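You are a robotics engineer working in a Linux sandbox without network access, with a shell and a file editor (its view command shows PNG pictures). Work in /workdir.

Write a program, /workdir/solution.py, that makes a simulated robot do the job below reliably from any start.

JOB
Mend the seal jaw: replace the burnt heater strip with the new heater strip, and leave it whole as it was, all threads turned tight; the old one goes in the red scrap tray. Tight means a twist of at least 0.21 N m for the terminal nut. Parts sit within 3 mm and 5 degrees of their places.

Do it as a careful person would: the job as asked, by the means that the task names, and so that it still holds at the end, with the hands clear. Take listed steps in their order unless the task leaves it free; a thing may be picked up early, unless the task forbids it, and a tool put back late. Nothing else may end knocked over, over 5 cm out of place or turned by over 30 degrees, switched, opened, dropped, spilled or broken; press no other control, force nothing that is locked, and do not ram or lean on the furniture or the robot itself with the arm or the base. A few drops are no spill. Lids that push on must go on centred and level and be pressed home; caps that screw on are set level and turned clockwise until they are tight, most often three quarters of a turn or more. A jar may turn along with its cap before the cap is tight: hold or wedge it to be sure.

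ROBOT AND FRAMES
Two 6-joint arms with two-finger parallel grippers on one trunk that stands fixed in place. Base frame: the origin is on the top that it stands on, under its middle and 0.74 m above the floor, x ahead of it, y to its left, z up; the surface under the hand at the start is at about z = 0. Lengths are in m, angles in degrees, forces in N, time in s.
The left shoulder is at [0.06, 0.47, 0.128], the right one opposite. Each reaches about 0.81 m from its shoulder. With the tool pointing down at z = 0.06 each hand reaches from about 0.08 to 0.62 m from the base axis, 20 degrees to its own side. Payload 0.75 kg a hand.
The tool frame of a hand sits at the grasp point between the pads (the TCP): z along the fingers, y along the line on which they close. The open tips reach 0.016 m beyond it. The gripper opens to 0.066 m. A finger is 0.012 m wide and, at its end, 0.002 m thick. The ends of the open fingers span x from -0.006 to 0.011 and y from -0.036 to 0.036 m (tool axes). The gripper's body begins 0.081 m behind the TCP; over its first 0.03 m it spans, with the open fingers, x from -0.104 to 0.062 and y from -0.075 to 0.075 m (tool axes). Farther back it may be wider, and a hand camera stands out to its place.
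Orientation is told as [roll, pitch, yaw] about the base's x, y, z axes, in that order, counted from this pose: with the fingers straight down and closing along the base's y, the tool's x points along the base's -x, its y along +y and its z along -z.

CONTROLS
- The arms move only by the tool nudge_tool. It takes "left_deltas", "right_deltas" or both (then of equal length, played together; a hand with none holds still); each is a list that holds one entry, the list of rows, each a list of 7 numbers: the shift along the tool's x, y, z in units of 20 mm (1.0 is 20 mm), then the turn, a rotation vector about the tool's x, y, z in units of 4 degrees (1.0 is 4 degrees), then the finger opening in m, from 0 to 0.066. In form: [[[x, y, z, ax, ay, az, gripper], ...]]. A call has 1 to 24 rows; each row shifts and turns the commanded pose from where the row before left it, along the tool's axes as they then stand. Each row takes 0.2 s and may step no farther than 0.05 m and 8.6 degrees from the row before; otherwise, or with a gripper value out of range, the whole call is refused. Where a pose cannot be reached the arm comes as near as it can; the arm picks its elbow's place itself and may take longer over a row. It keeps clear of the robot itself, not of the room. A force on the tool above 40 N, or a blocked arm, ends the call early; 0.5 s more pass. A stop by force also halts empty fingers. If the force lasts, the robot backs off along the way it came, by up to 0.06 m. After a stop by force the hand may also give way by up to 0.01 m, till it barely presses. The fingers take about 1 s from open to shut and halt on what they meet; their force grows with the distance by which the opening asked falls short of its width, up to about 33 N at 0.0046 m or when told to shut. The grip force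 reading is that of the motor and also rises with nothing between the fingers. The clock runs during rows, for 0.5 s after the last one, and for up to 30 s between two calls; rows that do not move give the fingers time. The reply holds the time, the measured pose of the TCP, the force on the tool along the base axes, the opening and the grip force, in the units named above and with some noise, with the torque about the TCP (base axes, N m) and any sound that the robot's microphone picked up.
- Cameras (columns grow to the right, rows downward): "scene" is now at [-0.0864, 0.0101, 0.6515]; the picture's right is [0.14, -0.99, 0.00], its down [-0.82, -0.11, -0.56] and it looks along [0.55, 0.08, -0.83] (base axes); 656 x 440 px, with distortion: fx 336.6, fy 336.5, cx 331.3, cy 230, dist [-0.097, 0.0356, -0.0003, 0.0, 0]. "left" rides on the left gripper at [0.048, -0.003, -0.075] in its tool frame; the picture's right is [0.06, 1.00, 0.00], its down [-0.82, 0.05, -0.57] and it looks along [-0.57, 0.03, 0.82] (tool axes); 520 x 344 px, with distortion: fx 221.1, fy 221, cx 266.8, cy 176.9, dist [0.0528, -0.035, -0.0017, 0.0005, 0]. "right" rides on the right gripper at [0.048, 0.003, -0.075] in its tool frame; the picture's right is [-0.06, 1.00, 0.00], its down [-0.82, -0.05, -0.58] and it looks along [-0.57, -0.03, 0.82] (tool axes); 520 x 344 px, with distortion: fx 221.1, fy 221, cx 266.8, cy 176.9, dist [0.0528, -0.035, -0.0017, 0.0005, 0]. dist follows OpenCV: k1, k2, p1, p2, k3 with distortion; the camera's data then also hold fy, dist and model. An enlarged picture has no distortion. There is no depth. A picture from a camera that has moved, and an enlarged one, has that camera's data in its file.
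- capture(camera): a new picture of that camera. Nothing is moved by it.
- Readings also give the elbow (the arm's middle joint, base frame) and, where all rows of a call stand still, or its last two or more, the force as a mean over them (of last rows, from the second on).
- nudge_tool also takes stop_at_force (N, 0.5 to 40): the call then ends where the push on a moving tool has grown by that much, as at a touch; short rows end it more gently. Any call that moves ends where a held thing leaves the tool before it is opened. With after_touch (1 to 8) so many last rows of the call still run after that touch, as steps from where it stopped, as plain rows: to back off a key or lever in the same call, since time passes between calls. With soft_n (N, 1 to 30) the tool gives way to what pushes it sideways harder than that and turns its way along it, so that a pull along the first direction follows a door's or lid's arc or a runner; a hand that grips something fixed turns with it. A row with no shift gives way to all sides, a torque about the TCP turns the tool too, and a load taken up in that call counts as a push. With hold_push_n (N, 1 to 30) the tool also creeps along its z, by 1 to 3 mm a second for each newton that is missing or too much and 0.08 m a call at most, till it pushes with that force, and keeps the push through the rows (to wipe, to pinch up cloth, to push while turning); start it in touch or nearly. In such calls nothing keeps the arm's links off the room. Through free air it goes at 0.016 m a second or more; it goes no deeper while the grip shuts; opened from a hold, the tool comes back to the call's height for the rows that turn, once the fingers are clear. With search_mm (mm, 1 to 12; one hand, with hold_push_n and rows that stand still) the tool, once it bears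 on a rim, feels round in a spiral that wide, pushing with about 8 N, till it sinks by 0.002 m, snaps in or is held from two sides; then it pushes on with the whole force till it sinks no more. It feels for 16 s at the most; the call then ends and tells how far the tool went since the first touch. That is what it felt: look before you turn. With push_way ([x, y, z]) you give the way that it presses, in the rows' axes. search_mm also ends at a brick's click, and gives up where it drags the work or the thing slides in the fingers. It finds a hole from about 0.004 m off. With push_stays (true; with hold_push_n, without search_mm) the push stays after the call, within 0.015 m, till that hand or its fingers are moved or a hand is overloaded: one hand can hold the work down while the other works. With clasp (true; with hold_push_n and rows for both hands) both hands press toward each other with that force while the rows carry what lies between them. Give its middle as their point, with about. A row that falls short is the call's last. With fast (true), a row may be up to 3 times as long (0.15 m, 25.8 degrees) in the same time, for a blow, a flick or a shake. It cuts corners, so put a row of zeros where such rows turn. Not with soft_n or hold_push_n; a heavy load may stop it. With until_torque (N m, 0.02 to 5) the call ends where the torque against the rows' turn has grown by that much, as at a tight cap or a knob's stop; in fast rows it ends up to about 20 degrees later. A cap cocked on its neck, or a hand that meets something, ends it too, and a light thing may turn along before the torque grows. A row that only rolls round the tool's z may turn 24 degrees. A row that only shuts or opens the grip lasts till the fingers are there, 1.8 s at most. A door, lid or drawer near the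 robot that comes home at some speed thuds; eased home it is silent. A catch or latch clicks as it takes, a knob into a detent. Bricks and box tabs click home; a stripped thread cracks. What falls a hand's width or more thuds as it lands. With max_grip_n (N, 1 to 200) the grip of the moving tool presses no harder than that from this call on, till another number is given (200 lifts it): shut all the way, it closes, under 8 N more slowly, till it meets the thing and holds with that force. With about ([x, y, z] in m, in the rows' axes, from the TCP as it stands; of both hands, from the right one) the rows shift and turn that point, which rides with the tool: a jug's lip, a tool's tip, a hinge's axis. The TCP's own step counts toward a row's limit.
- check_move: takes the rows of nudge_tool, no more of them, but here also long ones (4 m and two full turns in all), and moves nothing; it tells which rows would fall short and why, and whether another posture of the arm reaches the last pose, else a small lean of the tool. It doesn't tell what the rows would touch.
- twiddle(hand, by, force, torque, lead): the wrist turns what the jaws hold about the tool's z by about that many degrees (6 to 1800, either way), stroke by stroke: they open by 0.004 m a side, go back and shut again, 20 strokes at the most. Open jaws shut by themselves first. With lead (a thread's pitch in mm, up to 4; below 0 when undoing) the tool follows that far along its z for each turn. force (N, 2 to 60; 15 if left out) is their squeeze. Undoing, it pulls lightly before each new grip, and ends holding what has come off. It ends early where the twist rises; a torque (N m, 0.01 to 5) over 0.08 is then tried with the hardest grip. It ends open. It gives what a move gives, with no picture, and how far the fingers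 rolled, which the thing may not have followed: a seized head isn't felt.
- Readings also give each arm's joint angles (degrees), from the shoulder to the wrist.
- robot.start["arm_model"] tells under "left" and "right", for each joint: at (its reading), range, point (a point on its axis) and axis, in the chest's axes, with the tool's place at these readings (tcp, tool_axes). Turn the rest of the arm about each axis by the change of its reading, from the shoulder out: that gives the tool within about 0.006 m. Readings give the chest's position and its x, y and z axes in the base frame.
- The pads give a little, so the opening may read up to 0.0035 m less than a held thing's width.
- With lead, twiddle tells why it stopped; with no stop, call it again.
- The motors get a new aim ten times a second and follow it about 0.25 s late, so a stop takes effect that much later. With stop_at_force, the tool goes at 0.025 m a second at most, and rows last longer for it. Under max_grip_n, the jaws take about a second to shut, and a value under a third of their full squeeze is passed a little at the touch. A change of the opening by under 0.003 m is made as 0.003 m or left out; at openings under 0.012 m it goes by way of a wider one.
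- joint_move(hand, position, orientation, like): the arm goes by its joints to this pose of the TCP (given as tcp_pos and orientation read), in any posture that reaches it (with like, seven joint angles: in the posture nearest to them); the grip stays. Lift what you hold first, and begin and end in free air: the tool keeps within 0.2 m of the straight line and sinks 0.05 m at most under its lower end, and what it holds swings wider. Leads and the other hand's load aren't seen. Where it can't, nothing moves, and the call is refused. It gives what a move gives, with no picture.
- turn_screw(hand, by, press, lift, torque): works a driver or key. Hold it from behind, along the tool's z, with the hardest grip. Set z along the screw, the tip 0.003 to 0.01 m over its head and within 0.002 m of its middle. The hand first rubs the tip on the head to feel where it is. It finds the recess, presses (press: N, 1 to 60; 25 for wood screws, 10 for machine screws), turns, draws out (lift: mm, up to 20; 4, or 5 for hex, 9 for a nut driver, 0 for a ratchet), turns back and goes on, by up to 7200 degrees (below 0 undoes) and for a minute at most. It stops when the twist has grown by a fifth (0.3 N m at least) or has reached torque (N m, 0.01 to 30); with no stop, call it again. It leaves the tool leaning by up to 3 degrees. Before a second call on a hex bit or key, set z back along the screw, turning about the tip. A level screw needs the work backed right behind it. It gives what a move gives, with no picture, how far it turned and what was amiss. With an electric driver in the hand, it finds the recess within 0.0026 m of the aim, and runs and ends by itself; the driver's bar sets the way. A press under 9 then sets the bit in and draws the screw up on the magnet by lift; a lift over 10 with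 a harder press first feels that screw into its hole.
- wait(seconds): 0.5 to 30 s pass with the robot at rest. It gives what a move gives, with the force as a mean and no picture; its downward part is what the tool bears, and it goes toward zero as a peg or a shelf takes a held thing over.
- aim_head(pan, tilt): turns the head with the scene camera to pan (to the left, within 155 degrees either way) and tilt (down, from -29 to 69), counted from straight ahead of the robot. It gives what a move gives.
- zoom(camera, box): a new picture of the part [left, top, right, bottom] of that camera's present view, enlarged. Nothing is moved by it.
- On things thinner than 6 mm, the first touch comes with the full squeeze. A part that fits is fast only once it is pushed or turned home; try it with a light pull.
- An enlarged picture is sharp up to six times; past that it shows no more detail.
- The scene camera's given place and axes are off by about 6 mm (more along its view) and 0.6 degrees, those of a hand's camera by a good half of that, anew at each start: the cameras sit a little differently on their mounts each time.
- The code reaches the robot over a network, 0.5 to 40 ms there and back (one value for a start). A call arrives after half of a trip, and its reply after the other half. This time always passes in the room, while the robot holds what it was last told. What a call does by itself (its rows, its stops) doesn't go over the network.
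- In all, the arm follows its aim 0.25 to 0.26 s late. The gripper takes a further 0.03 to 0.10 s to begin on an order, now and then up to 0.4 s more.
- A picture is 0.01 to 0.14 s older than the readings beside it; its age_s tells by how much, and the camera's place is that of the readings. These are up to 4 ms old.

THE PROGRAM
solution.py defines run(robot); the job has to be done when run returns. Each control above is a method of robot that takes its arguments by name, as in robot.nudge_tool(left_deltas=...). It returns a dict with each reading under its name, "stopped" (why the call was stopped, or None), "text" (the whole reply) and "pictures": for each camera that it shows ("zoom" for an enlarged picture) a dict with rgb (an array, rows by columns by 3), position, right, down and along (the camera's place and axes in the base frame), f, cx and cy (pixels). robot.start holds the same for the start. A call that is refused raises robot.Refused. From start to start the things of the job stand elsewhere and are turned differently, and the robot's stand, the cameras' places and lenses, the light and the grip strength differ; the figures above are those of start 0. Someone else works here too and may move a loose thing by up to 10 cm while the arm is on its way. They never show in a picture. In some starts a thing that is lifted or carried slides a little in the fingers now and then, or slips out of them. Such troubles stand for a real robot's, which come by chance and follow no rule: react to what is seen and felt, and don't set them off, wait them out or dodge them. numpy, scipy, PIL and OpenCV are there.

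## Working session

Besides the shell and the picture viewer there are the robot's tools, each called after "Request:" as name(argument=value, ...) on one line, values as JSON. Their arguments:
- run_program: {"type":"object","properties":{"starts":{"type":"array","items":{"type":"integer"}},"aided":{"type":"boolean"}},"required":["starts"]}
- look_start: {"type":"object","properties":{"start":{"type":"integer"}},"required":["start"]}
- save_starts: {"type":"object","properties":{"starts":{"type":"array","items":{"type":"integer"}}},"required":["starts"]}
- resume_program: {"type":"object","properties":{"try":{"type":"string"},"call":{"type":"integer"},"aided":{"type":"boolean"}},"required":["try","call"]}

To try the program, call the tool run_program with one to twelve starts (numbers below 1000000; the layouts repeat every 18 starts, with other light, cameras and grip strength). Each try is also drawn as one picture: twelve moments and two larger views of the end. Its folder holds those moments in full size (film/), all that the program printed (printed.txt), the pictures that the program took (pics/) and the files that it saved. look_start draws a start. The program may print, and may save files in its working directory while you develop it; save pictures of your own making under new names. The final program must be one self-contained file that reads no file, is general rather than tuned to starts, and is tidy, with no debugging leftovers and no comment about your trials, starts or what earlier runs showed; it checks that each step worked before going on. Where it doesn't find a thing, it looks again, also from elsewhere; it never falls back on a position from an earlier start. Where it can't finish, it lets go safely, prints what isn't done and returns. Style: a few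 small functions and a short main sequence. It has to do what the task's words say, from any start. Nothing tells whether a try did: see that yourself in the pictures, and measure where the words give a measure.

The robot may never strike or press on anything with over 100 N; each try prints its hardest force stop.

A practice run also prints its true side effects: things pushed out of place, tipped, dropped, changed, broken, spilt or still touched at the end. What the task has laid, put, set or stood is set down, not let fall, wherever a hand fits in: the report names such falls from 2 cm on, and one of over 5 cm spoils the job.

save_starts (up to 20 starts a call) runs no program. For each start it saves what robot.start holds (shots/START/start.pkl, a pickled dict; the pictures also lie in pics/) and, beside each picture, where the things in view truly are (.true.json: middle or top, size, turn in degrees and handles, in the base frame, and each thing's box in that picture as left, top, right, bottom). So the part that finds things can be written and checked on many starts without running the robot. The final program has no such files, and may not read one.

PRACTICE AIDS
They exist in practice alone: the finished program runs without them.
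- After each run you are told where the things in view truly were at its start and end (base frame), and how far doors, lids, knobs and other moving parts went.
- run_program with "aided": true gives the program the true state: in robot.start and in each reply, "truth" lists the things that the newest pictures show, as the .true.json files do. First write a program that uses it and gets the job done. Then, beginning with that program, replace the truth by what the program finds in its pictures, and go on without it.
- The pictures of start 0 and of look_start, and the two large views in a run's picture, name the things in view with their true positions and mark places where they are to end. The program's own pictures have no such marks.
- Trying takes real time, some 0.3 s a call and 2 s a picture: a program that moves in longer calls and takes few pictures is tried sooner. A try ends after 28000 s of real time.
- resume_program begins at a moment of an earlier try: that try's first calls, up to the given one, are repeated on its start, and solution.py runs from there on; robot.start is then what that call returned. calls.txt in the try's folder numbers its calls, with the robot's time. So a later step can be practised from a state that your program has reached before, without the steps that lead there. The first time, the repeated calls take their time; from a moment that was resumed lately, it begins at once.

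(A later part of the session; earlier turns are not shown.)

```bash
cd /workdir/dev; cat vision.py
```

```text
# ---------------------------------------------------------------- fitting shapes to pictures

def tones(rgb):
    """Brightness and two hues, on a logarithmic scale so that steps do not depend on the light."""
    mix = np.array([[0.35, 0.55, 0.1], [1.3, -1.3, 0], [0.5, 0.5, -1]], np.float32)
    return np.log(np.asarray(rgb, np.float32) + 14) @ mix.T


GAMMA, BLOOM, PLAY, SEEN, CLEAR = 2.2, 0.1, 0.45, 0.58, 0.74
TONES = tones(list(PAINTS.values()))


class View:
    """A picture with its lens."""

    def __init__(self, picture):
        self.rgb = np.asarray(picture["rgb"], np.float32)
        self.f = np.array([picture["f"], picture.get("fy", picture["f"])])
        self.centre = np.array([picture["cx"], picture["cy"]])
        self.dist = np.array(picture.get("dist", np.zeros(5)), float)
        self.told = pose(np.array(picture["position"]) * 1000)
        axes = np.array([picture["right"], picture["down"], picture["along"]]).T
        self.told[:3, :3] = Rotation.from_matrix(axes).as_matrix()
        self.tones = tones(self.rgb)

    def pixels(self, points):
        """Where points given in the camera's axes appear."""
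        x, y = (points[..., :2] / np.maximum(points[..., 2:], 1)).T
        k1, k2, p1, p2, k3 = self.dist
        r = np.minimum(x * x + y * y, 2.0)
        scale = 1 + r * (k1 + r * (k2 + r * k3))
        bent = [x * scale + 2 * p1 * x * y + p2 * (r + 2 * x * x),
                y * scale + 2 * p2 * x * y + p1 * (r + 2 * y * y)]
        return np.array(bent).T * self.f + self.centre

    def rays(self, pixels):
        lens = np.array([[self.f[0], 0, self.centre[0]], [0, self.f[1], self.centre[1]], [0, 0, 1]])
        flat = cv2.undistortPoints(np.array(pixels, float).reshape(-1, 1, 2), lens, self.dist)[:, 0]
        return np.c_[flat, np.ones(len(flat))]

    def shows(self, points, margin=4):
        at = self.pixels(points)
        inside = (at > margin).all(-1) & (at < np.array(self.rgb.shape[1::-1]) - 1 - margin).all(-1)
        return inside & (points[..., 2] > 20) & (norm(points[..., :2], axis=-1) < 1.1 * points[..., 2])


def sample(image, at):
    at = np.ascontiguousarray(at, np.float32)
    return cv2.remap(image, at, None, cv2.INTER_LINEAR, borderMode=cv2.BORDER_REPLICATE)


def cast(rays, things):
    """Depth and paint of what each ray from the camera meets first; things are (shape, pose)."""
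    depth, paint = np.full(len(rays), 1e4), np.full(len(rays), PAINT["table"])
    for shape, T in things:
        back = inv(T)
        local = (rays @ back[:3, :3].T).astype(np.float32)
        for solid in shape:
            normals = solid.planes[:, :3].astype(np.float32)
            rate = normals @ local.T + np.float32(1e-9)
            t = -(normals @ back[:3, 3] + solid.planes[:, 3]).astype(np.float32)[:, None] / rate
            enter, leave = np.where(rate < 0, t, -1e9).max(0), np.where(rate > 0, t, 1e9).min(0)
            hit = (enter < leave) & (enter > 0) & (enter < depth)
            depth[hit], paint[hit] = enter[hit], solid.paint
    return depth, paint


def outline(view, sought, others):
    """The visible colour edges of the sought things: points, directions across them, steps of tone, weights.

    A fourth number of each step tells how far any other step will do, as with shiny or shaded things.
    """
    points = np.vstack([carry(T, edge_points(shape)) for shape, T in sought])
    ways = np.vstack([s.ways @ T[:3, :3].T for shape, T in sought for s in shape])
    keep = view.shows(points)
    points, ways = points[keep], ways[keep]
    along = view.pixels(points + ways / 2) - view.pixels(points - ways / 2)
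    aside = unit(np.cross(points, ways)) * points[:, 2:] / view.f[0]
    across = unit(along[:, ::-1] * [1, -1])
    across *= np.sign(((view.pixels(points + aside) - view.pixels(points)) * across).sum(1))[:, None]
    rays = np.vstack([points + aside * k for k in (0.15, -0.15, 2, -2)])
    depth, paint = (v.reshape(4, -1) for v in cast(unit(rays), sought + others))
    keep = (paint[0] != paint[1]) & (paint[0] == paint[2]) & (paint[1] == paint[3])
    keep &= (abs(depth[:2].min(0) - norm(points, axis=1)) < 1.5) & (paint != PAINT["unknown"]).all(0)
    step = TONES[paint[0]] - TONES[paint[1]]
    shiny, pale = ((paint[:2] == PAINT[name]).any(0) & (paint[:2] != PAINT["hole"]).all(0) for name in ("brass", "ceramic"))
    step[shiny, 0] *= 0.4
    keep &= norm(step, axis=1) > 0.3
    weight = np.minimum(norm(along, axis=1), 6) / 4
    return points[keep], across[keep], np.c_[step, 0.6 * (shiny | pale)][keep], weight[keep]


def slopes(view, points, pivot):
    """How the points move in the picture with a shift (mm) and a turn (degrees) of the pivot."""
    local, here = carry(inv(pivot), points), view.pixels(points)
    moves = [pivot @ pose(d[:3], d[3:]) for d in np.eye(6) * 0.01]
    return here, np.stack([view.pixels(carry(M, local)) - here for M in moves], -1) / 0.01


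def agreement(seen, step):
    """0 to 1: how well the steps of tone in a picture agree with the expected ones."""
    rise = np.maximum((seen * unit(step[..., :3])).sum(-1), step[..., 3] * (norm(seen, axis=-1) - 0.05))
    return np.tanh(np.maximum(rise, 0) / (0.45 * np.minimum(norm(step[..., :3], axis=-1), 1)))


def search(view, sought, others, pivot, doubt):
    """Coarse search for the motion of the pivot that lays the outline on the picture."""
    rng = np.random.default_rng(0)
    points, across, step, weight = outline(view, sought, others)
    if len(points) < 12:
        return np.zeros(6)
    pick = rng.choice(len(points), 200, p=weight / weight.sum())
    here, slope = slopes(view, points[pick], pivot)
    root = np.linalg.cholesky(doubt)
    slope, tries = slope @ root, rng.normal(size=(3000, 6))
    reach = np.sqrt((slope ** 2).sum((1, 2)).mean())
    for k in range(7):
        blur = max(reach * 0.25 * 0.62 ** k, 1.2)
        at = here + (tries @ slope.reshape(-1, 6).T).reshape(len(tries), -1, 2)
        image, aside = cv2.GaussianBlur(view.tones, (0, 0), blur * 0.6), across[pick] * blur * 1.2
        score = agreement(sample(image, at + aside) - sample(image, at - aside), step[pick]).mean(1)
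        score -= 0.004 * (tries ** 2).sum(1)
        best = tries[np.argsort(-score)[:60]]
        noise = rng.multivariate_normal(np.zeros(6), np.cov(best.T) * 0.5, 1200)
        tries = np.vstack([best, best[rng.integers(0, 60, 1200) * rng.integers(0, 2, 1200)] + noise])
    return root @ best[0]


def edge_offsets(view, here, across, step, reach):
    """How far across each outline point the picture's own edge lies, and how clear it is."""
    t = np.arange(-reach - 1, reach + 1.01, 0.5)
    along = across[:, ::-1] * [1, -1]
    at = here[:, None] + across[:, None] * t[:, None]
    rgb = sum(sample(view.rgb, at + along[:, None] * k) for k in (-1.5, -0.5, 0.5, 1.5)) / 4
    t = t[2:-2]
    clear = agreement(tones(rgb[:, 4:]) - tones(rgb[:, :-4]), step[:, None])
    light = (rgb / 255) ** GAMMA
    slope = norm(light[:, 4:] - light[:, :-4], axis=-1)
    peak = np.zeros_like(clear, bool)
    peak[:, 1:-1] = (slope[:, 1:-1] >= slope[:, 2:]) & (slope[:, 1:-1] > slope[:, :-2])
    score = peak * clear * slope ** 0.3 * np.exp(-0.5 * (t / reach) ** 2)
    k, n = np.clip(score.argmax(1), 1, len(t) - 2), np.arange(len(here))
    a, b, c = slope[n, k - 1], slope[n, k], slope[n, k + 1]
    between = 0.25 * np.clip((a - c) / np.minimum(a - 2 * b + c, -1e-9), -1, 1)
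    return t[k] + between - BLOOM * np.tanh(3 * step[:, 0]), (peak * clear)[n, k]


def fit(views, sought, others, pivot, doubt, coarse=True):
    """Moves the sought things as one until their outline lies on the pictures of one camera pose.

    All poses are in the camera's axes; doubt is the covariance of the pivot's shift and turn.
    Returns that shift and turn, the share of the outline that was found, and the doubt that is left.
    """
    x = search(views[0], sought, others, pivot, doubt) if coarse else np.zeros(6)
    for reach in (6, 4, 3, 2.5):
        moved, rows = pivot @ pose(x[:3], x[3:]), [np.zeros((0, 9))]
        now = [(shape, moved @ inv(pivot) @ T) for shape, T in sought]
        for view in views:
            points, across, step, weight = outline(view, now, others)
            if len(points):
                here, slope = slopes(view, points, moved)
                grain = max(1, PLAY * view.f[0] / np.median(points[:, 2]))
                off, clear = edge_offsets(view, here, across, step, reach * grain)
                rows.append(np.c_[np.einsum("ni,nij->nj", across, slope) / grain, off / grain, clear, weight])
        rows = np.vstack(rows)
        if len(rows) < 12:
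            return np.zeros(6), 0.0, doubt
        A, (off, clear, weight), dx = rows[:, :6], rows[:, 6:].T, np.zeros(6)
        for _ in range(6):
            w = 0.5 * weight * clear / (1 + ((off - A @ dx) / (reach / 3.5)) ** 2) ** 2
            left = inv(A.T * w @ A + inv(doubt))
            dx = left @ (A.T @ (w * off) - inv(doubt) @ x)
        step = pose(x[:3], x[3:]) @ pose(dx[:3], dx[3:])
        x = np.r_[step[:3, 3], turn_of(step)]
    found, telling = (abs(off - A @ dx) < 1.5) & (clear > 0.3), A[:, :2] ** 2 + 0.005 * (A[:, :2] ** 2).mean()
    each_way = min(np.average(found, weights=weight * w) for w in telling.T)
    return x, min(np.average(found, weights=weight), 1.5 * each_way), left


def ground(half_x, half_y, z, step):
    """A level grid of points round the origin."""
    x, y = np.meshgrid(*[np.arange(-(h // step), h // step + 1) * step for h in (half_x, half_y)], indexing="ij")
    return np.dstack([x, y, x * 0 + z])


def top_view(view, points, others):
    """The picture's tones at a grid of points; not a number out of view and where the other things appear."""
    flat, image = points.reshape(-1, 3), view.tones.copy()
    for shape, T in others:
        cv2.fillConvexPoly(image, cv2.convexHull(view.pixels(carry(T, edge_points(shape))).astype(np.int32)), (np.nan,) * 3)
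    image = sample(image, view.pixels(flat).reshape(*points.shape[:2], 2))
    image[~view.shows(flat).reshape(points.shape[:2])] = np.nan
    return image


def ridges(image):
    """Steps of tone down the rows and along the columns, with strong ones counting no more than clear ones."""
    steps = np.nan_to_num(np.gradient(cv2.GaussianBlur(image, (0, 0), 1.5), axis=(0, 1)))
    return steps / np.sqrt(0.05 ** 2 + (steps ** 2).sum((0, 3), keepdims=True))


def scan(view, sought, others, middle, reach, yaws):
    """Level poses round the middle pose at which the picture looks most like the sought things, best first."""
    size = abs(np.vstack([carry(T, edge_points(shape)) for shape, T in sought])).max(0) * (1, 1, 0.7) + (10, 10, 0)
    wide = reach + norm(size[:2])
    top, found = top_view(view, carry(middle, ground(wide, wide, size[2], 2)), others), []
    for yaw in yaws:
        turned, patch = middle @ pose(turn=(0, 0, yaw)), ground(*size, 2)
        paints = cast(unit(carry(turned, patch).reshape(-1, 3)), [(shape, turned @ T) for shape, T in sought])[1]
        model = ridges(TONES[paints].reshape(patch.shape))
        spin = cv2.getRotationMatrix2D((len(top) // 2,) * 2, -yaw, 1)
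        image = ridges(cv2.warpAffine(top, spin, top.shape[:2], borderValue=(np.nan,) * 3))
        score = sum(cv2.matchTemplate(a, b, cv2.TM_CCORR) for a, b in zip(image, model)) / (model ** 2).sum()
        for _ in range(4):
            k = np.array(np.unravel_index(score.argmax(), score.shape))
            found.append((score.max(), turned @ pose((*(2 * k + 1 - score.shape), 0))))
            cv2.circle(score, (int(k[1]), int(k[0])), 12, 0, -1)
    found = [T for _, T in sorted(found, key=lambda pair: -pair[0])]
    return [T for k, T in enumerate(found) if all(norm(T[:3, 3] - U[:3, 3]) > 20 for U in found[:k])]
```

```bash
cd /workdir/dev; cat arm.py
```

```text
# ---------------------------------------------------------------- an arm with its camera

DOWN = pose(turn=(0, 180, 0))
JOINTS, WRIST = [0, 1, 3, 4, 5, 6], (0, 0, -200)
DOUBT = spread(0.8, 0.7, 0.7, 2, 2, 3, 0.5, 0.5, 9, 9, 3, 1.2, 1.2, 0.6)


def rolled(T, by):
    """Hand poses from T on that turn the last joint, counterclockwise as seen from above, and pause."""
    n = int(abs(by) / 23.9) + 1
    return [T @ pose(turn=(0, 0, -by * min(k / n, 1))) for k in range(n + 2)]


class Trouble(Exception):
    """A step did not work."""


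class Arm:
    """Moves in spite of joint friction, and learns from sightings how far its readings are off."""

    def __init__(self, robot, side):
        self.robot, self.side, self.sign = robot, side, 1 if side == "left" else -1
        model, chest = robot.start["arm_model"][side], np.array(robot.start["chest position"])
        self.rest, self.range = np.array(model["at"])[JOINTS], np.array(model["range"])[JOINTS]
        self.axes = unit(np.array(model["axis"])[JOINTS])
        self.points = (np.array(model["point"])[JOINTS] + chest) * 1000
        self.zero = pose((np.array(model["tcp"]) + chest) * 1000)
        self.zero[:3, :3] = Rotation.from_matrix(np.array(model["tool_axes"]).T).as_matrix()
        self.lag = np.array([[-0.12, -2.0, -0.8, 0.0, -0.1, -0.18], [0.12, -0.4, 0.0, 0.28, 0.25, 0.18]])
        self.error, self.doubt, self.offset, self.lessons = np.zeros(14), DOUBT, np.zeros(3), {}
        self.note(robot.start)
        self.sent, self.grip = self.read, 66.0
        self.load, self.held = None, None
        self.lens = View(robot.start["pictures"][side])
        self.mount = inv(self.read) @ self.lens.told

    def chain(self, q):
        """The tool's pose at these joint angles, its Jacobian, and the weight on shoulder and elbow."""
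        T, axes, points = np.eye(4), [], []
        for axis, point, angle in zip(self.axes, self.points, q - self.rest):
            axes.append(T[:3, :3] @ axis)
            points.append(carry(T, point))
            T = T @ pose(point, axis * angle) @ pose(-point)
        T = T @ self.zero
        J = np.c_[np.cross(axes, T[:3, 3] - points) * np.pi / 180, axes].T
        return T, J, J[2, 1:3] / 8

    def true(self, q):
        """The tool's true pose at these readings, and how it depends on the errors.

        The errors are six joint offsets, two sags, a shift of the arm's foot and one of its tool.
        """
        load = self.chain(q)[2]
        T, J, _ = self.chain(q + self.error[:6] + np.r_[0, self.error[6:8] * load, 0, 0, 0])
        T = pose(self.error[8:11]) @ T @ pose(self.error[11:])
        return T, np.c_[J, J[:, 1:3] * load, np.eye(6, 3), np.eye(6, 3) @ T[:3, :3]]

    def solve(self, goal, q, model):
        """The joint angles near q at which the model gives this pose; None if there are none."""
        for _ in range(25):
            T, J = model(q)[:2]
            step = np.linalg.lstsq(J[:, :6], gap(T, goal), rcond=1e-6)[0]
            q = q + step * min(1, 15 / (abs(step).max() + 1e-9))
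            if abs(step).max() < 0.005:
                return q
        return None

    def room(self, wrist):
        """The margin with which the wrist can be at these points: not stretched, folded or swung toward the mast."""
        out = wrist - self.offset - self.points[1]
        swing = out @ (0.975, 0.22 * self.sign, 0)
        return np.min([594 - norm(out, axis=-1), norm(out[..., :2], axis=-1) - 178, swing - 6], axis=0)

    @property
    def tool(self):
        return self.true(self.q)[0]

    def note(self, reply):
        self.reply, self.opening = reply, reply[self.side + "_opening"] * 1000
        turn = Rotation.from_euler("xyz", reply[self.side + "_orientation"], degrees=True)
        self.read = pose(np.array(reply[self.side + "_tcp_pos"]) * 1000, turn.as_rotvec(degrees=True)) @ DOWN
        q = np.array(reply[self.side + "_joint angles"])[JOINTS]
        exact = self.solve(self.read, q, self.chain)
        self.q = q if exact is None else exact

    def send(self, aims, **options):
        """Commands poses and finger openings, one a row; tells whether all rows ran."""
        for k in range(0, len(aims), 24):
            rows = []
            for aim in aims[k:k + 24]:
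                aim, self.grip = (self.sent, aim) if np.isscalar(aim) else (aim, self.grip)
                step, self.sent = inv(self.sent) @ aim, aim
                rows.append(np.r_[step[:3, 3] / 20, turn_of(step) / 4, self.grip / 1000].round(7).tolist())
            self.note(self.robot.nudge_tool(**{self.side + "_deltas": [rows]}, **options))
            stopped = self.reply["stopped"] or "out of reach" in self.reply["text"]
            if stopped:
                DEBUG_STOP(self)
                self.regain()
            if self.load and self.grip == 0 and self.opening < 0.7 * self.load.width:
                part, self.load = self.load, None
                part.place, part.seated = None, False
                raise Trouble(f"the {part.name} is not in the fingers")
            if stopped:
                return False
        return True

    def aim(self, q, way=0.0):
        """The pose to command so that the joints, moving that way (-1 to 1 each), come to rest at q."""
        lag = self.lag * [1, 0.3 + 0.7 * abs(self.chain(q)[2][0]), 1, 1, 1, 1]
        return self.chain(q + lag.mean(0) + way * (lag[1] - lag[0]) / 2)[0]

    def regain(self):
        """After a move that the robot ended by itself, makes the commanded pose a known one again."""
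        self.sent = self.aim(self.q)
        angles = Rotation.from_matrix((self.sent @ DOWN)[:3, :3]).as_euler("xyz", degrees=True)
        try:
            self.note(self.robot.joint_move(hand=self.side, position=(self.sent[:3, 3] / 1000).tolist(),
                                            orientation=angles.tolist(), like=self.reply[self.side + "_joint angles"]))
        except self.robot.Refused:
            note("regain refused")
            self.sent = self.read

    def line(self, start, goal, step, ease):
        """Poses along a straight line, turning the way that keeps the last joint in its range."""
        shift = goal[:3, 3] - start[:3, 3]
        yaw = np.diff([(yaw_of(T) + 60 * self.sign + 180) % 360 for T in (start, goal)])[0]
        lean = gap(pose(turn=(0, 0, yaw)) @ start, goal)[3:]
        n = int(max(norm(shift) / step, (abs(yaw) + norm(lean)) / 6.5)) + 1
        parts = list(np.arange(1, n) / n) + [1 - 0.3 / n] * ease + [1]
        self.drift(norm(shift) / 100 + abs(yaw) / 90)
        return [shifted(shifted(start, np.r_[shift, 0, 0, yaw] * k), np.r_[0, 0, 0, lean] * k) for k in parts]

    def move(self, *goals, step=30, free=True, push=0):
        """Goes straight through true poses, each joint told to lead by its friction; returns what is missing."""
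        q, aims = self.q, []
        bend = np.r_[0, -0.105 * push * self.chain(q)[2], 0, 0, 0]
        for start, goal in zip((self.tool,) + goals, goals):
            first = q
            for via in self.line(start, goal, step, goal is goals[-1]):
                before, q = q, self.solve(via, q, self.true)
                if q is None:
                    raise Trouble("a place is out of reach")
                way = np.tanh((q - before) / (norm(q - before) + 1e-9) * norm(q - first) / 0.06)
                aims.append(self.aim(q + bend, way))
        if not self.send(aims + aims[-1:] + [self.aim(q + bend)]):
            raise Trouble(f"the {self.side} arm was stopped on its way")
        if free:
            short = 0.25 * np.clip(q - self.q, -0.6, 0.6) * (abs(way) > 0.8)
            self.lag = self.lag + short * np.where([way < 0, way > 0], 1, 0.4)
        return gap(self.tool, goals[-1])

    def drift(self, amount):
        """The errors are less well known after the posture has changed."""
        self.doubt = self.doubt + spread(*[0.2] * 6, *[0] * 5, 0.3, 0.3, 0.1) * amount

    def settle(self, goal, within=0.7):
        for _ in range(4):
            miss = gap(self.tool, goal)
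            if norm(miss[:2]) < within and abs(miss[2]) < 1.5 * within and norm(miss[3:]) < within:
                break
            self.move(goal)

    def picture(self, box=None):
        reply = self.robot.zoom(camera=self.side, box=box) if box else self.robot.capture(camera=self.side)
        return View(next(iter(reply["pictures"].values())))

    def pictures(self, *points):
        """The hand camera's whole view, and enlarged ones round those of the points that it shows."""
        views, size = [self.picture()], np.array(self.lens.rgb.shape[1::-1])
        for point in carry(inv(self.tool @ self.mount), points):
            if self.lens.shows(point, 12):
                half = np.clip(45 * self.lens.f[0] / norm(point), 45, 110) * np.array([1.2, 0.8])
                middle = np.clip(self.lens.pixels(point), half, size - half)
                views.append(self.picture(np.r_[middle - half, middle + half].astype(int).tolist()))
        return views

    def calibrate(self):
        """Finds where the camera sits on the hand from where it sees the fingertips."""
        views = [self.picture(), self.picture([150, 90, 380, 242])]
        hand = inv(self.mount)
        x, share, _ = fit(views, [(fingers(self.opening, "finger"), hand)], [], hand, spread(3, 3, 3, 0.3, 0.3, 0.3))
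        note("calibrate", self.side, x, share)
        if share > 0.7:
            self.mount = inv(hand @ pose(x[:3], x[3:]))
        return share > 0.7

    def match(self, views, sought, others, pivot, doubt):
        """Fits things, given in the base frame, to pictures of the hand's camera."""
        to_camera = inv(self.tool @ self.mount)
        others = others + [(fingers(self.opening), self.tool)]
        seen = [[(shape, to_camera @ T) for shape, T in group] for group in (sought, others)]
        x, share, left = fit(views, *seen, to_camera @ pivot, doubt)
        DEBUG(self, "fit", views, seen, to_camera @ pivot, x, share, left)
        return x, share, left

    def sight(self, views, sought, others, near, loose=np.zeros((6, 6)), least=SEEN):
        """Corrects the arm's errors by a look at things whose own place has the doubt loose.

        Returns the motion that corrects their place, or None if they are not seen there.
        """
        tool, H = self.true(self.q)
        H = np.block([[np.eye(3), np.cross(near - tool[:3, 3], np.eye(3)).T * -np.pi / 180],
                      [np.zeros((3, 3)), np.eye(3)]]) @ -H
        doubt = H @ self.doubt @ H.T + loose + spread(0.2, 0.2, 0.3, 0.3, 0.3, 0.1)
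        x, share, left = self.match(views, sought, others, pose(near), doubt)
        if share < least:
            return None
        gain, own = self.doubt @ H.T @ inv(doubt), loose @ inv(doubt) @ x
        self.error = self.error + gain @ x
        self.doubt = self.doubt - gain @ (doubt - left) @ gain.T
        self.offset = carry(self.tool, WRIST) - carry(self.read, WRIST)
        return pose(near + own[:3], own[3:]) @ pose(-near)
```

```bash
cd /workdir/dev; sed -n 1,340p job.py
```

```text
# ---------------------------------------------------------------- the things on the bench

STUD, TIP, CARRY = 100, 74, 88
PITCH, TURNS, STROKE, TIGHT = 1.0, 6, 165, 0.36
TABLE = ground(350, 550, 0, 5) + (300, 0, 0)


class Thing:
    """A thing with its believed place, None while that is unknown; a part also has a seat and a way to be held."""

    def __init__(self, name, shape, width=0, hold=0, seat=(0, 0, 0), seated=True):
        self.name, self.shape, self.width, self.hold, self.seat = name, shape, width, hold, pose(seat)
        self.round, self.seated, self.place = seat[1] != 0, seated, None
        self.rim = 10 if shape is COVER else TIP - seat[2]
        self.undone, self.fast, self.taken = 0, False, False

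    def turn(self, by):
        self.undone, self.place = self.undone + by, raised(self.place, by * PITCH / 360)


class Bench:
    def __init__(self, robot):
        self.robot, self.arms = robot, [Arm(robot, side) for side in ("left", "right")]
        self.jaw, self.tray = Thing("jaw", BASE), Thing("scrap tray", TRAY, seated=False)
        self.burnt = Thing("burnt strip", BURNT, 14, 16, (0, 0, 36))
        self.new = Thing("new strip", STRIP, 14, 16, (0, 0, 36), seated=False)
        self.stack = [Thing("cover", COVER, 19.4, 28, (0, 0, 36)), Thing("frame", FRAME, 44, 17, (0, 0, 46))]
        for name, shape, width, z in (("bush", BUSH, 17.6, 54), ("nut", NUT, 29.7, 66)):
            self.stack += [Thing(f"{end} {name}", shape, width, 18, (0, y, z)) for end, y in (("right", -STUD), ("left", STUD))]
        self.things = [self.jaw, self.tray, self.burnt, self.new] + self.stack
        self.clutter, self.head = np.zeros(TABLE.shape[:2], np.uint8), pose()

    def shapes(self, *but):
        for arm in self.arms:
            if arm.load and not arm.load.seated:
                arm.load.place = arm.tool @ arm.held
        return [(t.shape, t.place) for t in self.things if t.place is not None and t not in but]

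    def seat(self, part):
        return raised(self.jaw.place @ part.seat, part.undone * PITCH / 360)

    def on_jaw(self, place):
        return place is None or (abs((inv(self.jaw.place) @ place)[:3, 3]) < (32, 130, TIP + 3)).all()


# ---------------------------------------------------------------- choosing grips and places

def hand_pose(at, yaw):
    return pose(at, (0, 0, yaw)) @ DOWN


def grips(arm, part):
    """Hand poses in the part's frame that close across its middle, the most upright first."""
    leans = [(0, a) for a in range(8 if part.round else 1)] + [(-a * arm.sign, 0) for a in (4, 8, 12, 16, 20, -6, -12)]
    return [pose((0, 0, part.hold - 16 + norm(lean) / 12), (*lean, 0)) @ hand_pose((0, 0, 16), -90 * arm.sign)
            for lean in leans]


def facing(arm, part, place):
    """The same place of a symmetric part, counted so that the hand's camera is on the arm's own side."""
    yaw = yaw_of(place)
    wanted = 0 if part.round else (yaw - 30 * arm.sign + 90) % 180 - 90 + 30 * arm.sign
    return place @ pose(turn=(0, 0, wanted - yaw))


def wrists(arm, part, grip, place):
    """Where the wrist is while the part lies at that place, and while it is carried over it."""
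    low = carry(facing(arm, part, place) @ grip, WRIST)
    return np.array([low, low + (0, 0, CARRY - place[2, 3])])


def choose_grip(bench, part, *places):
    """The arm and the most upright grip that serve all these places, with a margin if possible; or None."""
    ways = []
    for arm in bench.arms:
        for k, grip in enumerate(grips(arm, part)):
            room = min(arm.room(wrists(arm, part, grip, T)).min() for T in places)
            ways += [(k - min(room, 8) / 3 - room / 1000, arm, grip)] * int(room > 0)
    return min(ways, key=lambda way: way[0])[1:] if ways else None


def way_to(bench, part, place):
    way = choose_grip(bench, part, place)
    if not way:
        raise Trouble(f"the {part.name} or its goal is out of reach")
    return way


def stamp(image, shape, place, origin, margin=0):
    """Marks a thing's footprint on a map of the table."""
    cells = (carry(place, edge_points(shape)) - origin)[:, 1::-1] / 5
    footprint = cv2.convexHull(cells.round().astype(np.int32))
    cv2.polylines(image, [footprint], True, 1, 1 + 2 * margin // 5)
    return cv2.fillConvexPoly(image, footprint, 1)


def free_spot(bench, part, *ways):
    """A free place on the table, near the part's seat, that these arms reach well with these grips."""
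    taken, spots = bench.clutter | (TABLE[..., 0] < 70), []
    for thing in bench.things:
        if thing is bench.jaw or thing is not part and not bench.on_jaw(thing.place):
            stamp(taken, thing.shape, thing.place, TABLE[0, 0], 25 if thing.width else 35)
    wish = carry(bench.jaw.place, (0, 2 * part.seat[1, 3], 0))
    for yaw in (0,) if part.round else (0, -30, 30, -60, 60, 90):
        turn = pose(turn=(0, 0, yaw))
        free = cv2.dilate(taken, stamp(np.zeros((53, 53), np.uint8), part.shape, turn, (-130, -130, 0))) == 0
        room = np.min([arm.room(TABLE[:, :, None] + wrists(arm, part, grip, turn)).min(-1) for arm, grip in ways], axis=0)
        cost = np.where(free & (room > 12), norm(TABLE - wish, axis=-1) + abs(yaw) - 2.5 * np.minimum(room, 100), np.inf)
        spots.append((cost.min(), pose(TABLE.reshape(-1, 3)[cost.argmin()]) @ turn))
    cost, spot = min(spots, key=lambda pair: pair[0])
    if np.isinf(cost):
        raise Trouble(f"there is no room to lay down the {part.name}")
    return spot


# ---------------------------------------------------------------- getting about

def safe_height(arm):
    """The height of the grasp point at which the fingers and what they hold pass over the jaw."""
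    if not arm.load:
        return CARRY + 28
    return CARRY + arm.tool[2, 3] - carry(arm.tool @ arm.held, edge_points(arm.load.shape))[:, 2].min()


def travel(arm, goal):
    """Up to a safe height, over, and down to the goal; the hand goes sideways near the robot, not far ahead."""
    top = max(safe_height(arm), min(arm.tool[2, 3], goal[2, 3]))
    first, last = (raised(T, max(top - T[2, 3], 0)) for T in (arm.tool, goal))
    far, ahead = max(first, last, key=lambda T: T[0, 3]), abs(gap(first, last)[0])
    corners = [shifted(far, (-k * ahead, 0, 0)) for k in (0.8, 0.4) if abs(gap(first, last)[:2]).min() > 60]
    corners = [T for T in corners if arm.room(carry(T, WRIST)) > 10]
    arm.move(*[first][:int(top > arm.tool[2, 3] + 3)], *corners[:1], *[last][:int(top > goal[2, 3] + 3)], goal)


def withdraw(arm):
    aside = hand_pose((250, 360 * arm.sign, 250), 0)
    if norm(gap(arm.tool, aside)) > 40:
        travel(arm, aside)


def hover(bench, arm, goal, opening):
    """Brings one open hand to the goal, with the other one out of its way."""
    withdraw(bench.arms[arm is bench.arms[0]])
    arm.grip = opening
    travel(arm, goal)


# ---------------------------------------------------------------- looking with the head

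def overview(bench, pan):
    """A picture of the head's camera, with both arms out of the way."""
    for arm in bench.arms:
        withdraw(arm)
    bench.robot.aim_head(pan=pan, tilt=58)
    view = View(bench.robot.capture(camera="scene")["pictures"]["scene"])
    view.told = view.told @ bench.head
    return view


def confirm(bench, view, sought, others, guess, depth):
    """Fits things near a guessed place to the head's picture, enlarged; returns the share found and their place."""
    sought = [(shape, guess @ T) for shape, T in sought]
    points = np.vstack([carry(T, edge_points(shape)) for shape, T in sought])
    if view.shows(points).mean() < 0.7 or len(outline(view, sought, others)[0]) < 0.5 * len(outline(view, sought, [])[0]):
        return 0, None
    at = view.pixels(points)
    margin = 22 + 0.25 * np.ptp(at, axis=0).max()
    frame = np.clip([at.min(0) - margin, at.max(0) + margin], 0, view.rgb.shape[1::-1]).astype(int).ravel().tolist()
    close = View(bench.robot.zoom(camera="scene", box=frame)["pictures"]["zoom"])
    ray = np.r_[unit(inv(guess)[:3, 3]), 0, 0, 0]
    x, share, left = fit([close], sought, others, guess, spread(5, 5, 0.3, 0.5, 0.5, 2.5) + depth ** 2 * np.outer(ray, ray))
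    DEBUG(None, "scene", [close], [sought, others], guess, x, share, left)
    return share, flat(view.told @ guess @ pose(x[:3], x[3:]))


def hunt(bench, view, sought, others, yaws, depth):
    """The place on the table at which the head's picture shows the sought things, or None."""
    best = SEEN, None
    for guess in scan(view, sought, others, inv(view.told) @ pose((280, 0, 0)), 480, yaws)[:6]:
        if best[0] < CLEAR:
            best = max(best, confirm(bench, view, sought, others, guess, depth), key=lambda pair: pair[0])
    return best[1]


def find_jaw(bench):
    """Finds the jaw, and from its apparent size how far off the head's camera is along its view."""
    parts = [t for t in bench.things if t.seated]
    for pan in (0, 30, -30):
        view = overview(bench, pan)
        place = hunt(bench, view, [(t.shape, t.seat) for t in parts], [], range(-90, 90, 5), 15)
        if place is not None:
            back = -place[2, 3] / view.told[2, 2]
            bench.head, bench.jaw.place = pose((0, 0, back)), shifted(place, back * view.told[:3, 2])
            note("jaw", back, bench.jaw.place[:3, 3], yaw_of(place))
            for part in parts:
                part.place = bench.seat(part)
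            return
    raise Trouble("the jaw is not to be seen")


def spot(bench, view, thing):
    """Looks for a loose thing where it was, then all over the table; tells whether it was found."""
    eye, sought = inv(view.told), [(thing.shape, pose())]
    others = [(shape, eye @ T) for shape, T in bench.shapes(thing)]
    if thing.place is not None and confirm(bench, view, sought, others, eye @ thing.place, 3)[0] > SEEN:
        return True
    place = hunt(bench, view, sought, others, (0,) if thing.round else range(-90, 90, 5), 3)
    note("spot", thing.name, None if place is None else (place[:3, 3], yaw_of(place)))
    if place is not None:
        thing.place = raised(place, -place[2, 3])
    return place is not None


def survey(bench):
    """Finds all loose things anew, turning the head where one is missing."""
    if bench.jaw.place is None:
        find_jaw(bench)
    missing = [t for t in bench.things if not t.seated]
    for pan in (0, 30, -30):
        view = overview(bench, pan)
        missing = [thing for thing in missing if not spot(bench, view, thing)]
        if pan == 0:
            ahead = view
        if not missing:
            break
    map_clutter(bench, ahead)
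    for thing in missing:
        if thing.place is None and not thing.taken:
            raise Trouble(f"the {thing.name} is not to be seen")


def map_clutter(bench, view):
    """Marks, with a margin, where the picture shows something else than the bare table or the known things."""
    eye = inv(view.told)
    points = carry(eye, TABLE)
    image = top_view(view, points, [(shape, eye @ T) for shape, T in bench.shapes()])
    image = np.nan_to_num(image - np.nanmedian(image, axis=(0, 1)))
    odd = (image[..., 0] < -0.8) | (norm(image[..., 1:], axis=-1) > 0.09)
    odd |= ~view.shows(points.reshape(-1, 3)).reshape(odd.shape)
    odd = cv2.erode(odd.astype(np.uint8), np.ones((5, 5)))
    bench.clutter = cv2.dilate(odd, cv2.getStructuringElement(cv2.MORPH_ELLIPSE, (23, 23)))


# ---------------------------------------------------------------- looking with a hand

def marks(thing, place):
    """The points of a thing that tell most about its place."""
    return carry(place, [(0, y, 8) for y in ((0,) if thing.round else (-90, 0, 90))])


def see_jaw(bench, arm, part, views=None):
    """Corrects the arm's errors by a look at the jaw round the part's seat; an empty hand remembers them."""
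    seat, fixed = bench.seat(part), [t for t in bench.things if t.seated]
    views = views or arm.pictures(*marks(part, seat))
    seen = arm.sight(views, [(t.shape, t.place) for t in fixed], bench.shapes(*fixed), seat[:3, 3]) is not None
    if seen and not arm.load:
        arm.lessons[part.seat[1, 3]] = arm.error, arm.doubt
    return seen


def see_loose(bench, arm, thing, slack):
    """Looks at a thing that lies within slack (mm) of its believed place, and corrects that place."""
    loose = spread(slack, slack, 0.3, 1.5, 1.5, 0.01 if thing.round else slack / 3)
    views = arm.pictures(*marks(thing, thing.place))
    motion = arm.sight(views, [(thing.shape, thing.place)], bench.shapes(thing), thing.place[:3, 3], loose,
                       SEEN if bench.on_jaw(thing.place) or thing is bench.tray else CLEAR)
    if motion is not None:
        thing.place = shifted(thing.place, gap(thing.place, motion @ thing.place) * (1, 1, 0, 0, 0, 1))
    return motion is not None


def see_held(bench, arm):
    """Corrects the held part's pose in the hand by a look at it."""
    part = arm.load
    views, others = arm.pictures(*marks(part, arm.tool @ arm.held)), bench.shapes(part)
    snug = spread(0.2, 1, 1, *((0.5, 0.2, 0.01) if part.round else (1, 0.2, 0.4)))
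    near, far = (arm.match(views, [(part.shape, part.place)], others, part.place, doubt)
                 for doubt in (snug, snug + spread(0, 4, 3, 5, 0, 0)))
    x, share, _ = far if far[1] > near[1] + 0.04 else near
    if share > SEEN:
        arm.held = arm.held @ pose(x[:3], x[3:])
    return share > SEEN


def see_seated(bench, arm, part):
    """Measures where on the jaw a part has come to lie."""
    views = arm.pictures(*marks(part, part.place))
    see_jaw(bench, arm, part, views)
    doubt = spread(1, 1.5, 0.3, 0.1, 0.1, 0.01 if part.round else 0.5)
    x, share, _ = arm.match(views, [(part.shape, part.place)], bench.shapes(part), part.place, doubt)
    part.place = part.place @ pose(x[:3], x[3:])
    return share > SEEN and norm(x) < 4


def search_jaw(bench, part):
    """Looks with a hand whether a lost part lies on the jaw: on its seat, or with one end or both hung up."""
    arm, grip = way_to(bench, part, bench.seat(part))
    seat = facing(arm, part, bench.seat(part))
    hover(bench, arm, raised(seat @ grip, TIP + 30 - seat[2, 3]), 66)
    part.place = raised(seat, part.rim / 2)
    views = arm.pictures(*marks(part, part.place))
    see_jaw(bench, arm, part, views)
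    part.place, tilt, share = None, np.degrees(part.rim / (2 * STUD)), SEEN
    for up, end in [(0, 0), (1, 0)] + [(0.5, -1), (0.5, 1)] * (not part.round):
        rest = seat @ pose((0, 0, up * part.rim), (end * tilt, 0, 0))
        x, found, _ = arm.match(views, [(part.shape, rest)], bench.shapes(part), rest, spread(4, 3, 3, 2, 2, 2))
        if found > share:
            share, part.place = found + 0.03, rest @ pose(x[:3], x[3:])
    if part.place is None:
        raise Trouble(f"the {part.name} is lost")
    note("found on jaw", gap(seat, part.place))
    if norm(gap(seat, part.place)[:4]) < 2.5 and part.shape is not COVER:
        part.seated, part.place = True, seat


# ---------------------------------------------------------------- the nuts

def holds(arm):
    """Pulls lightly; tells whether the nut in the fingers is on its thread."""
    before = arm.tool
    if arm.move(raised(before, 11), free=False)[2] < 6:
        note("pull free", gap(before, arm.tool))
        return False
    note("pull", gap(before, arm.tool))
    arm.move(before, free=False)
    note("back", gap(before, arm.tool))
    return True


def stroke(arm, nut, way, **options):
    """Grips the nut afresh and turns it one stroke (way 1 undoes); tells whether the stroke ran to its end."""
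    back = rolled(raised(arm.sent, way * PITCH * STROKE / 360), -way * STROKE)
    if not arm.send([nut.width + 12] + back + [0], max_grip_n=200 if way > 0 else 18):
        raise Trouble(f"the hand cannot turn round the {nut.name}")
    start = arm.tool
    whole = arm.send(back[-3::-1], **options)
    nut.turn(gap(start, arm.tool)[5])
    arm.held[2, 3] = (inv(arm.tool) @ nut.place)[2, 3]
    note("stroke", round(nut.undone), round(arm.opening, 1), gap(nut.place, arm.tool)[:3], arm.reply[arm.side + "_wrist_torque"][2])
    return whole
```

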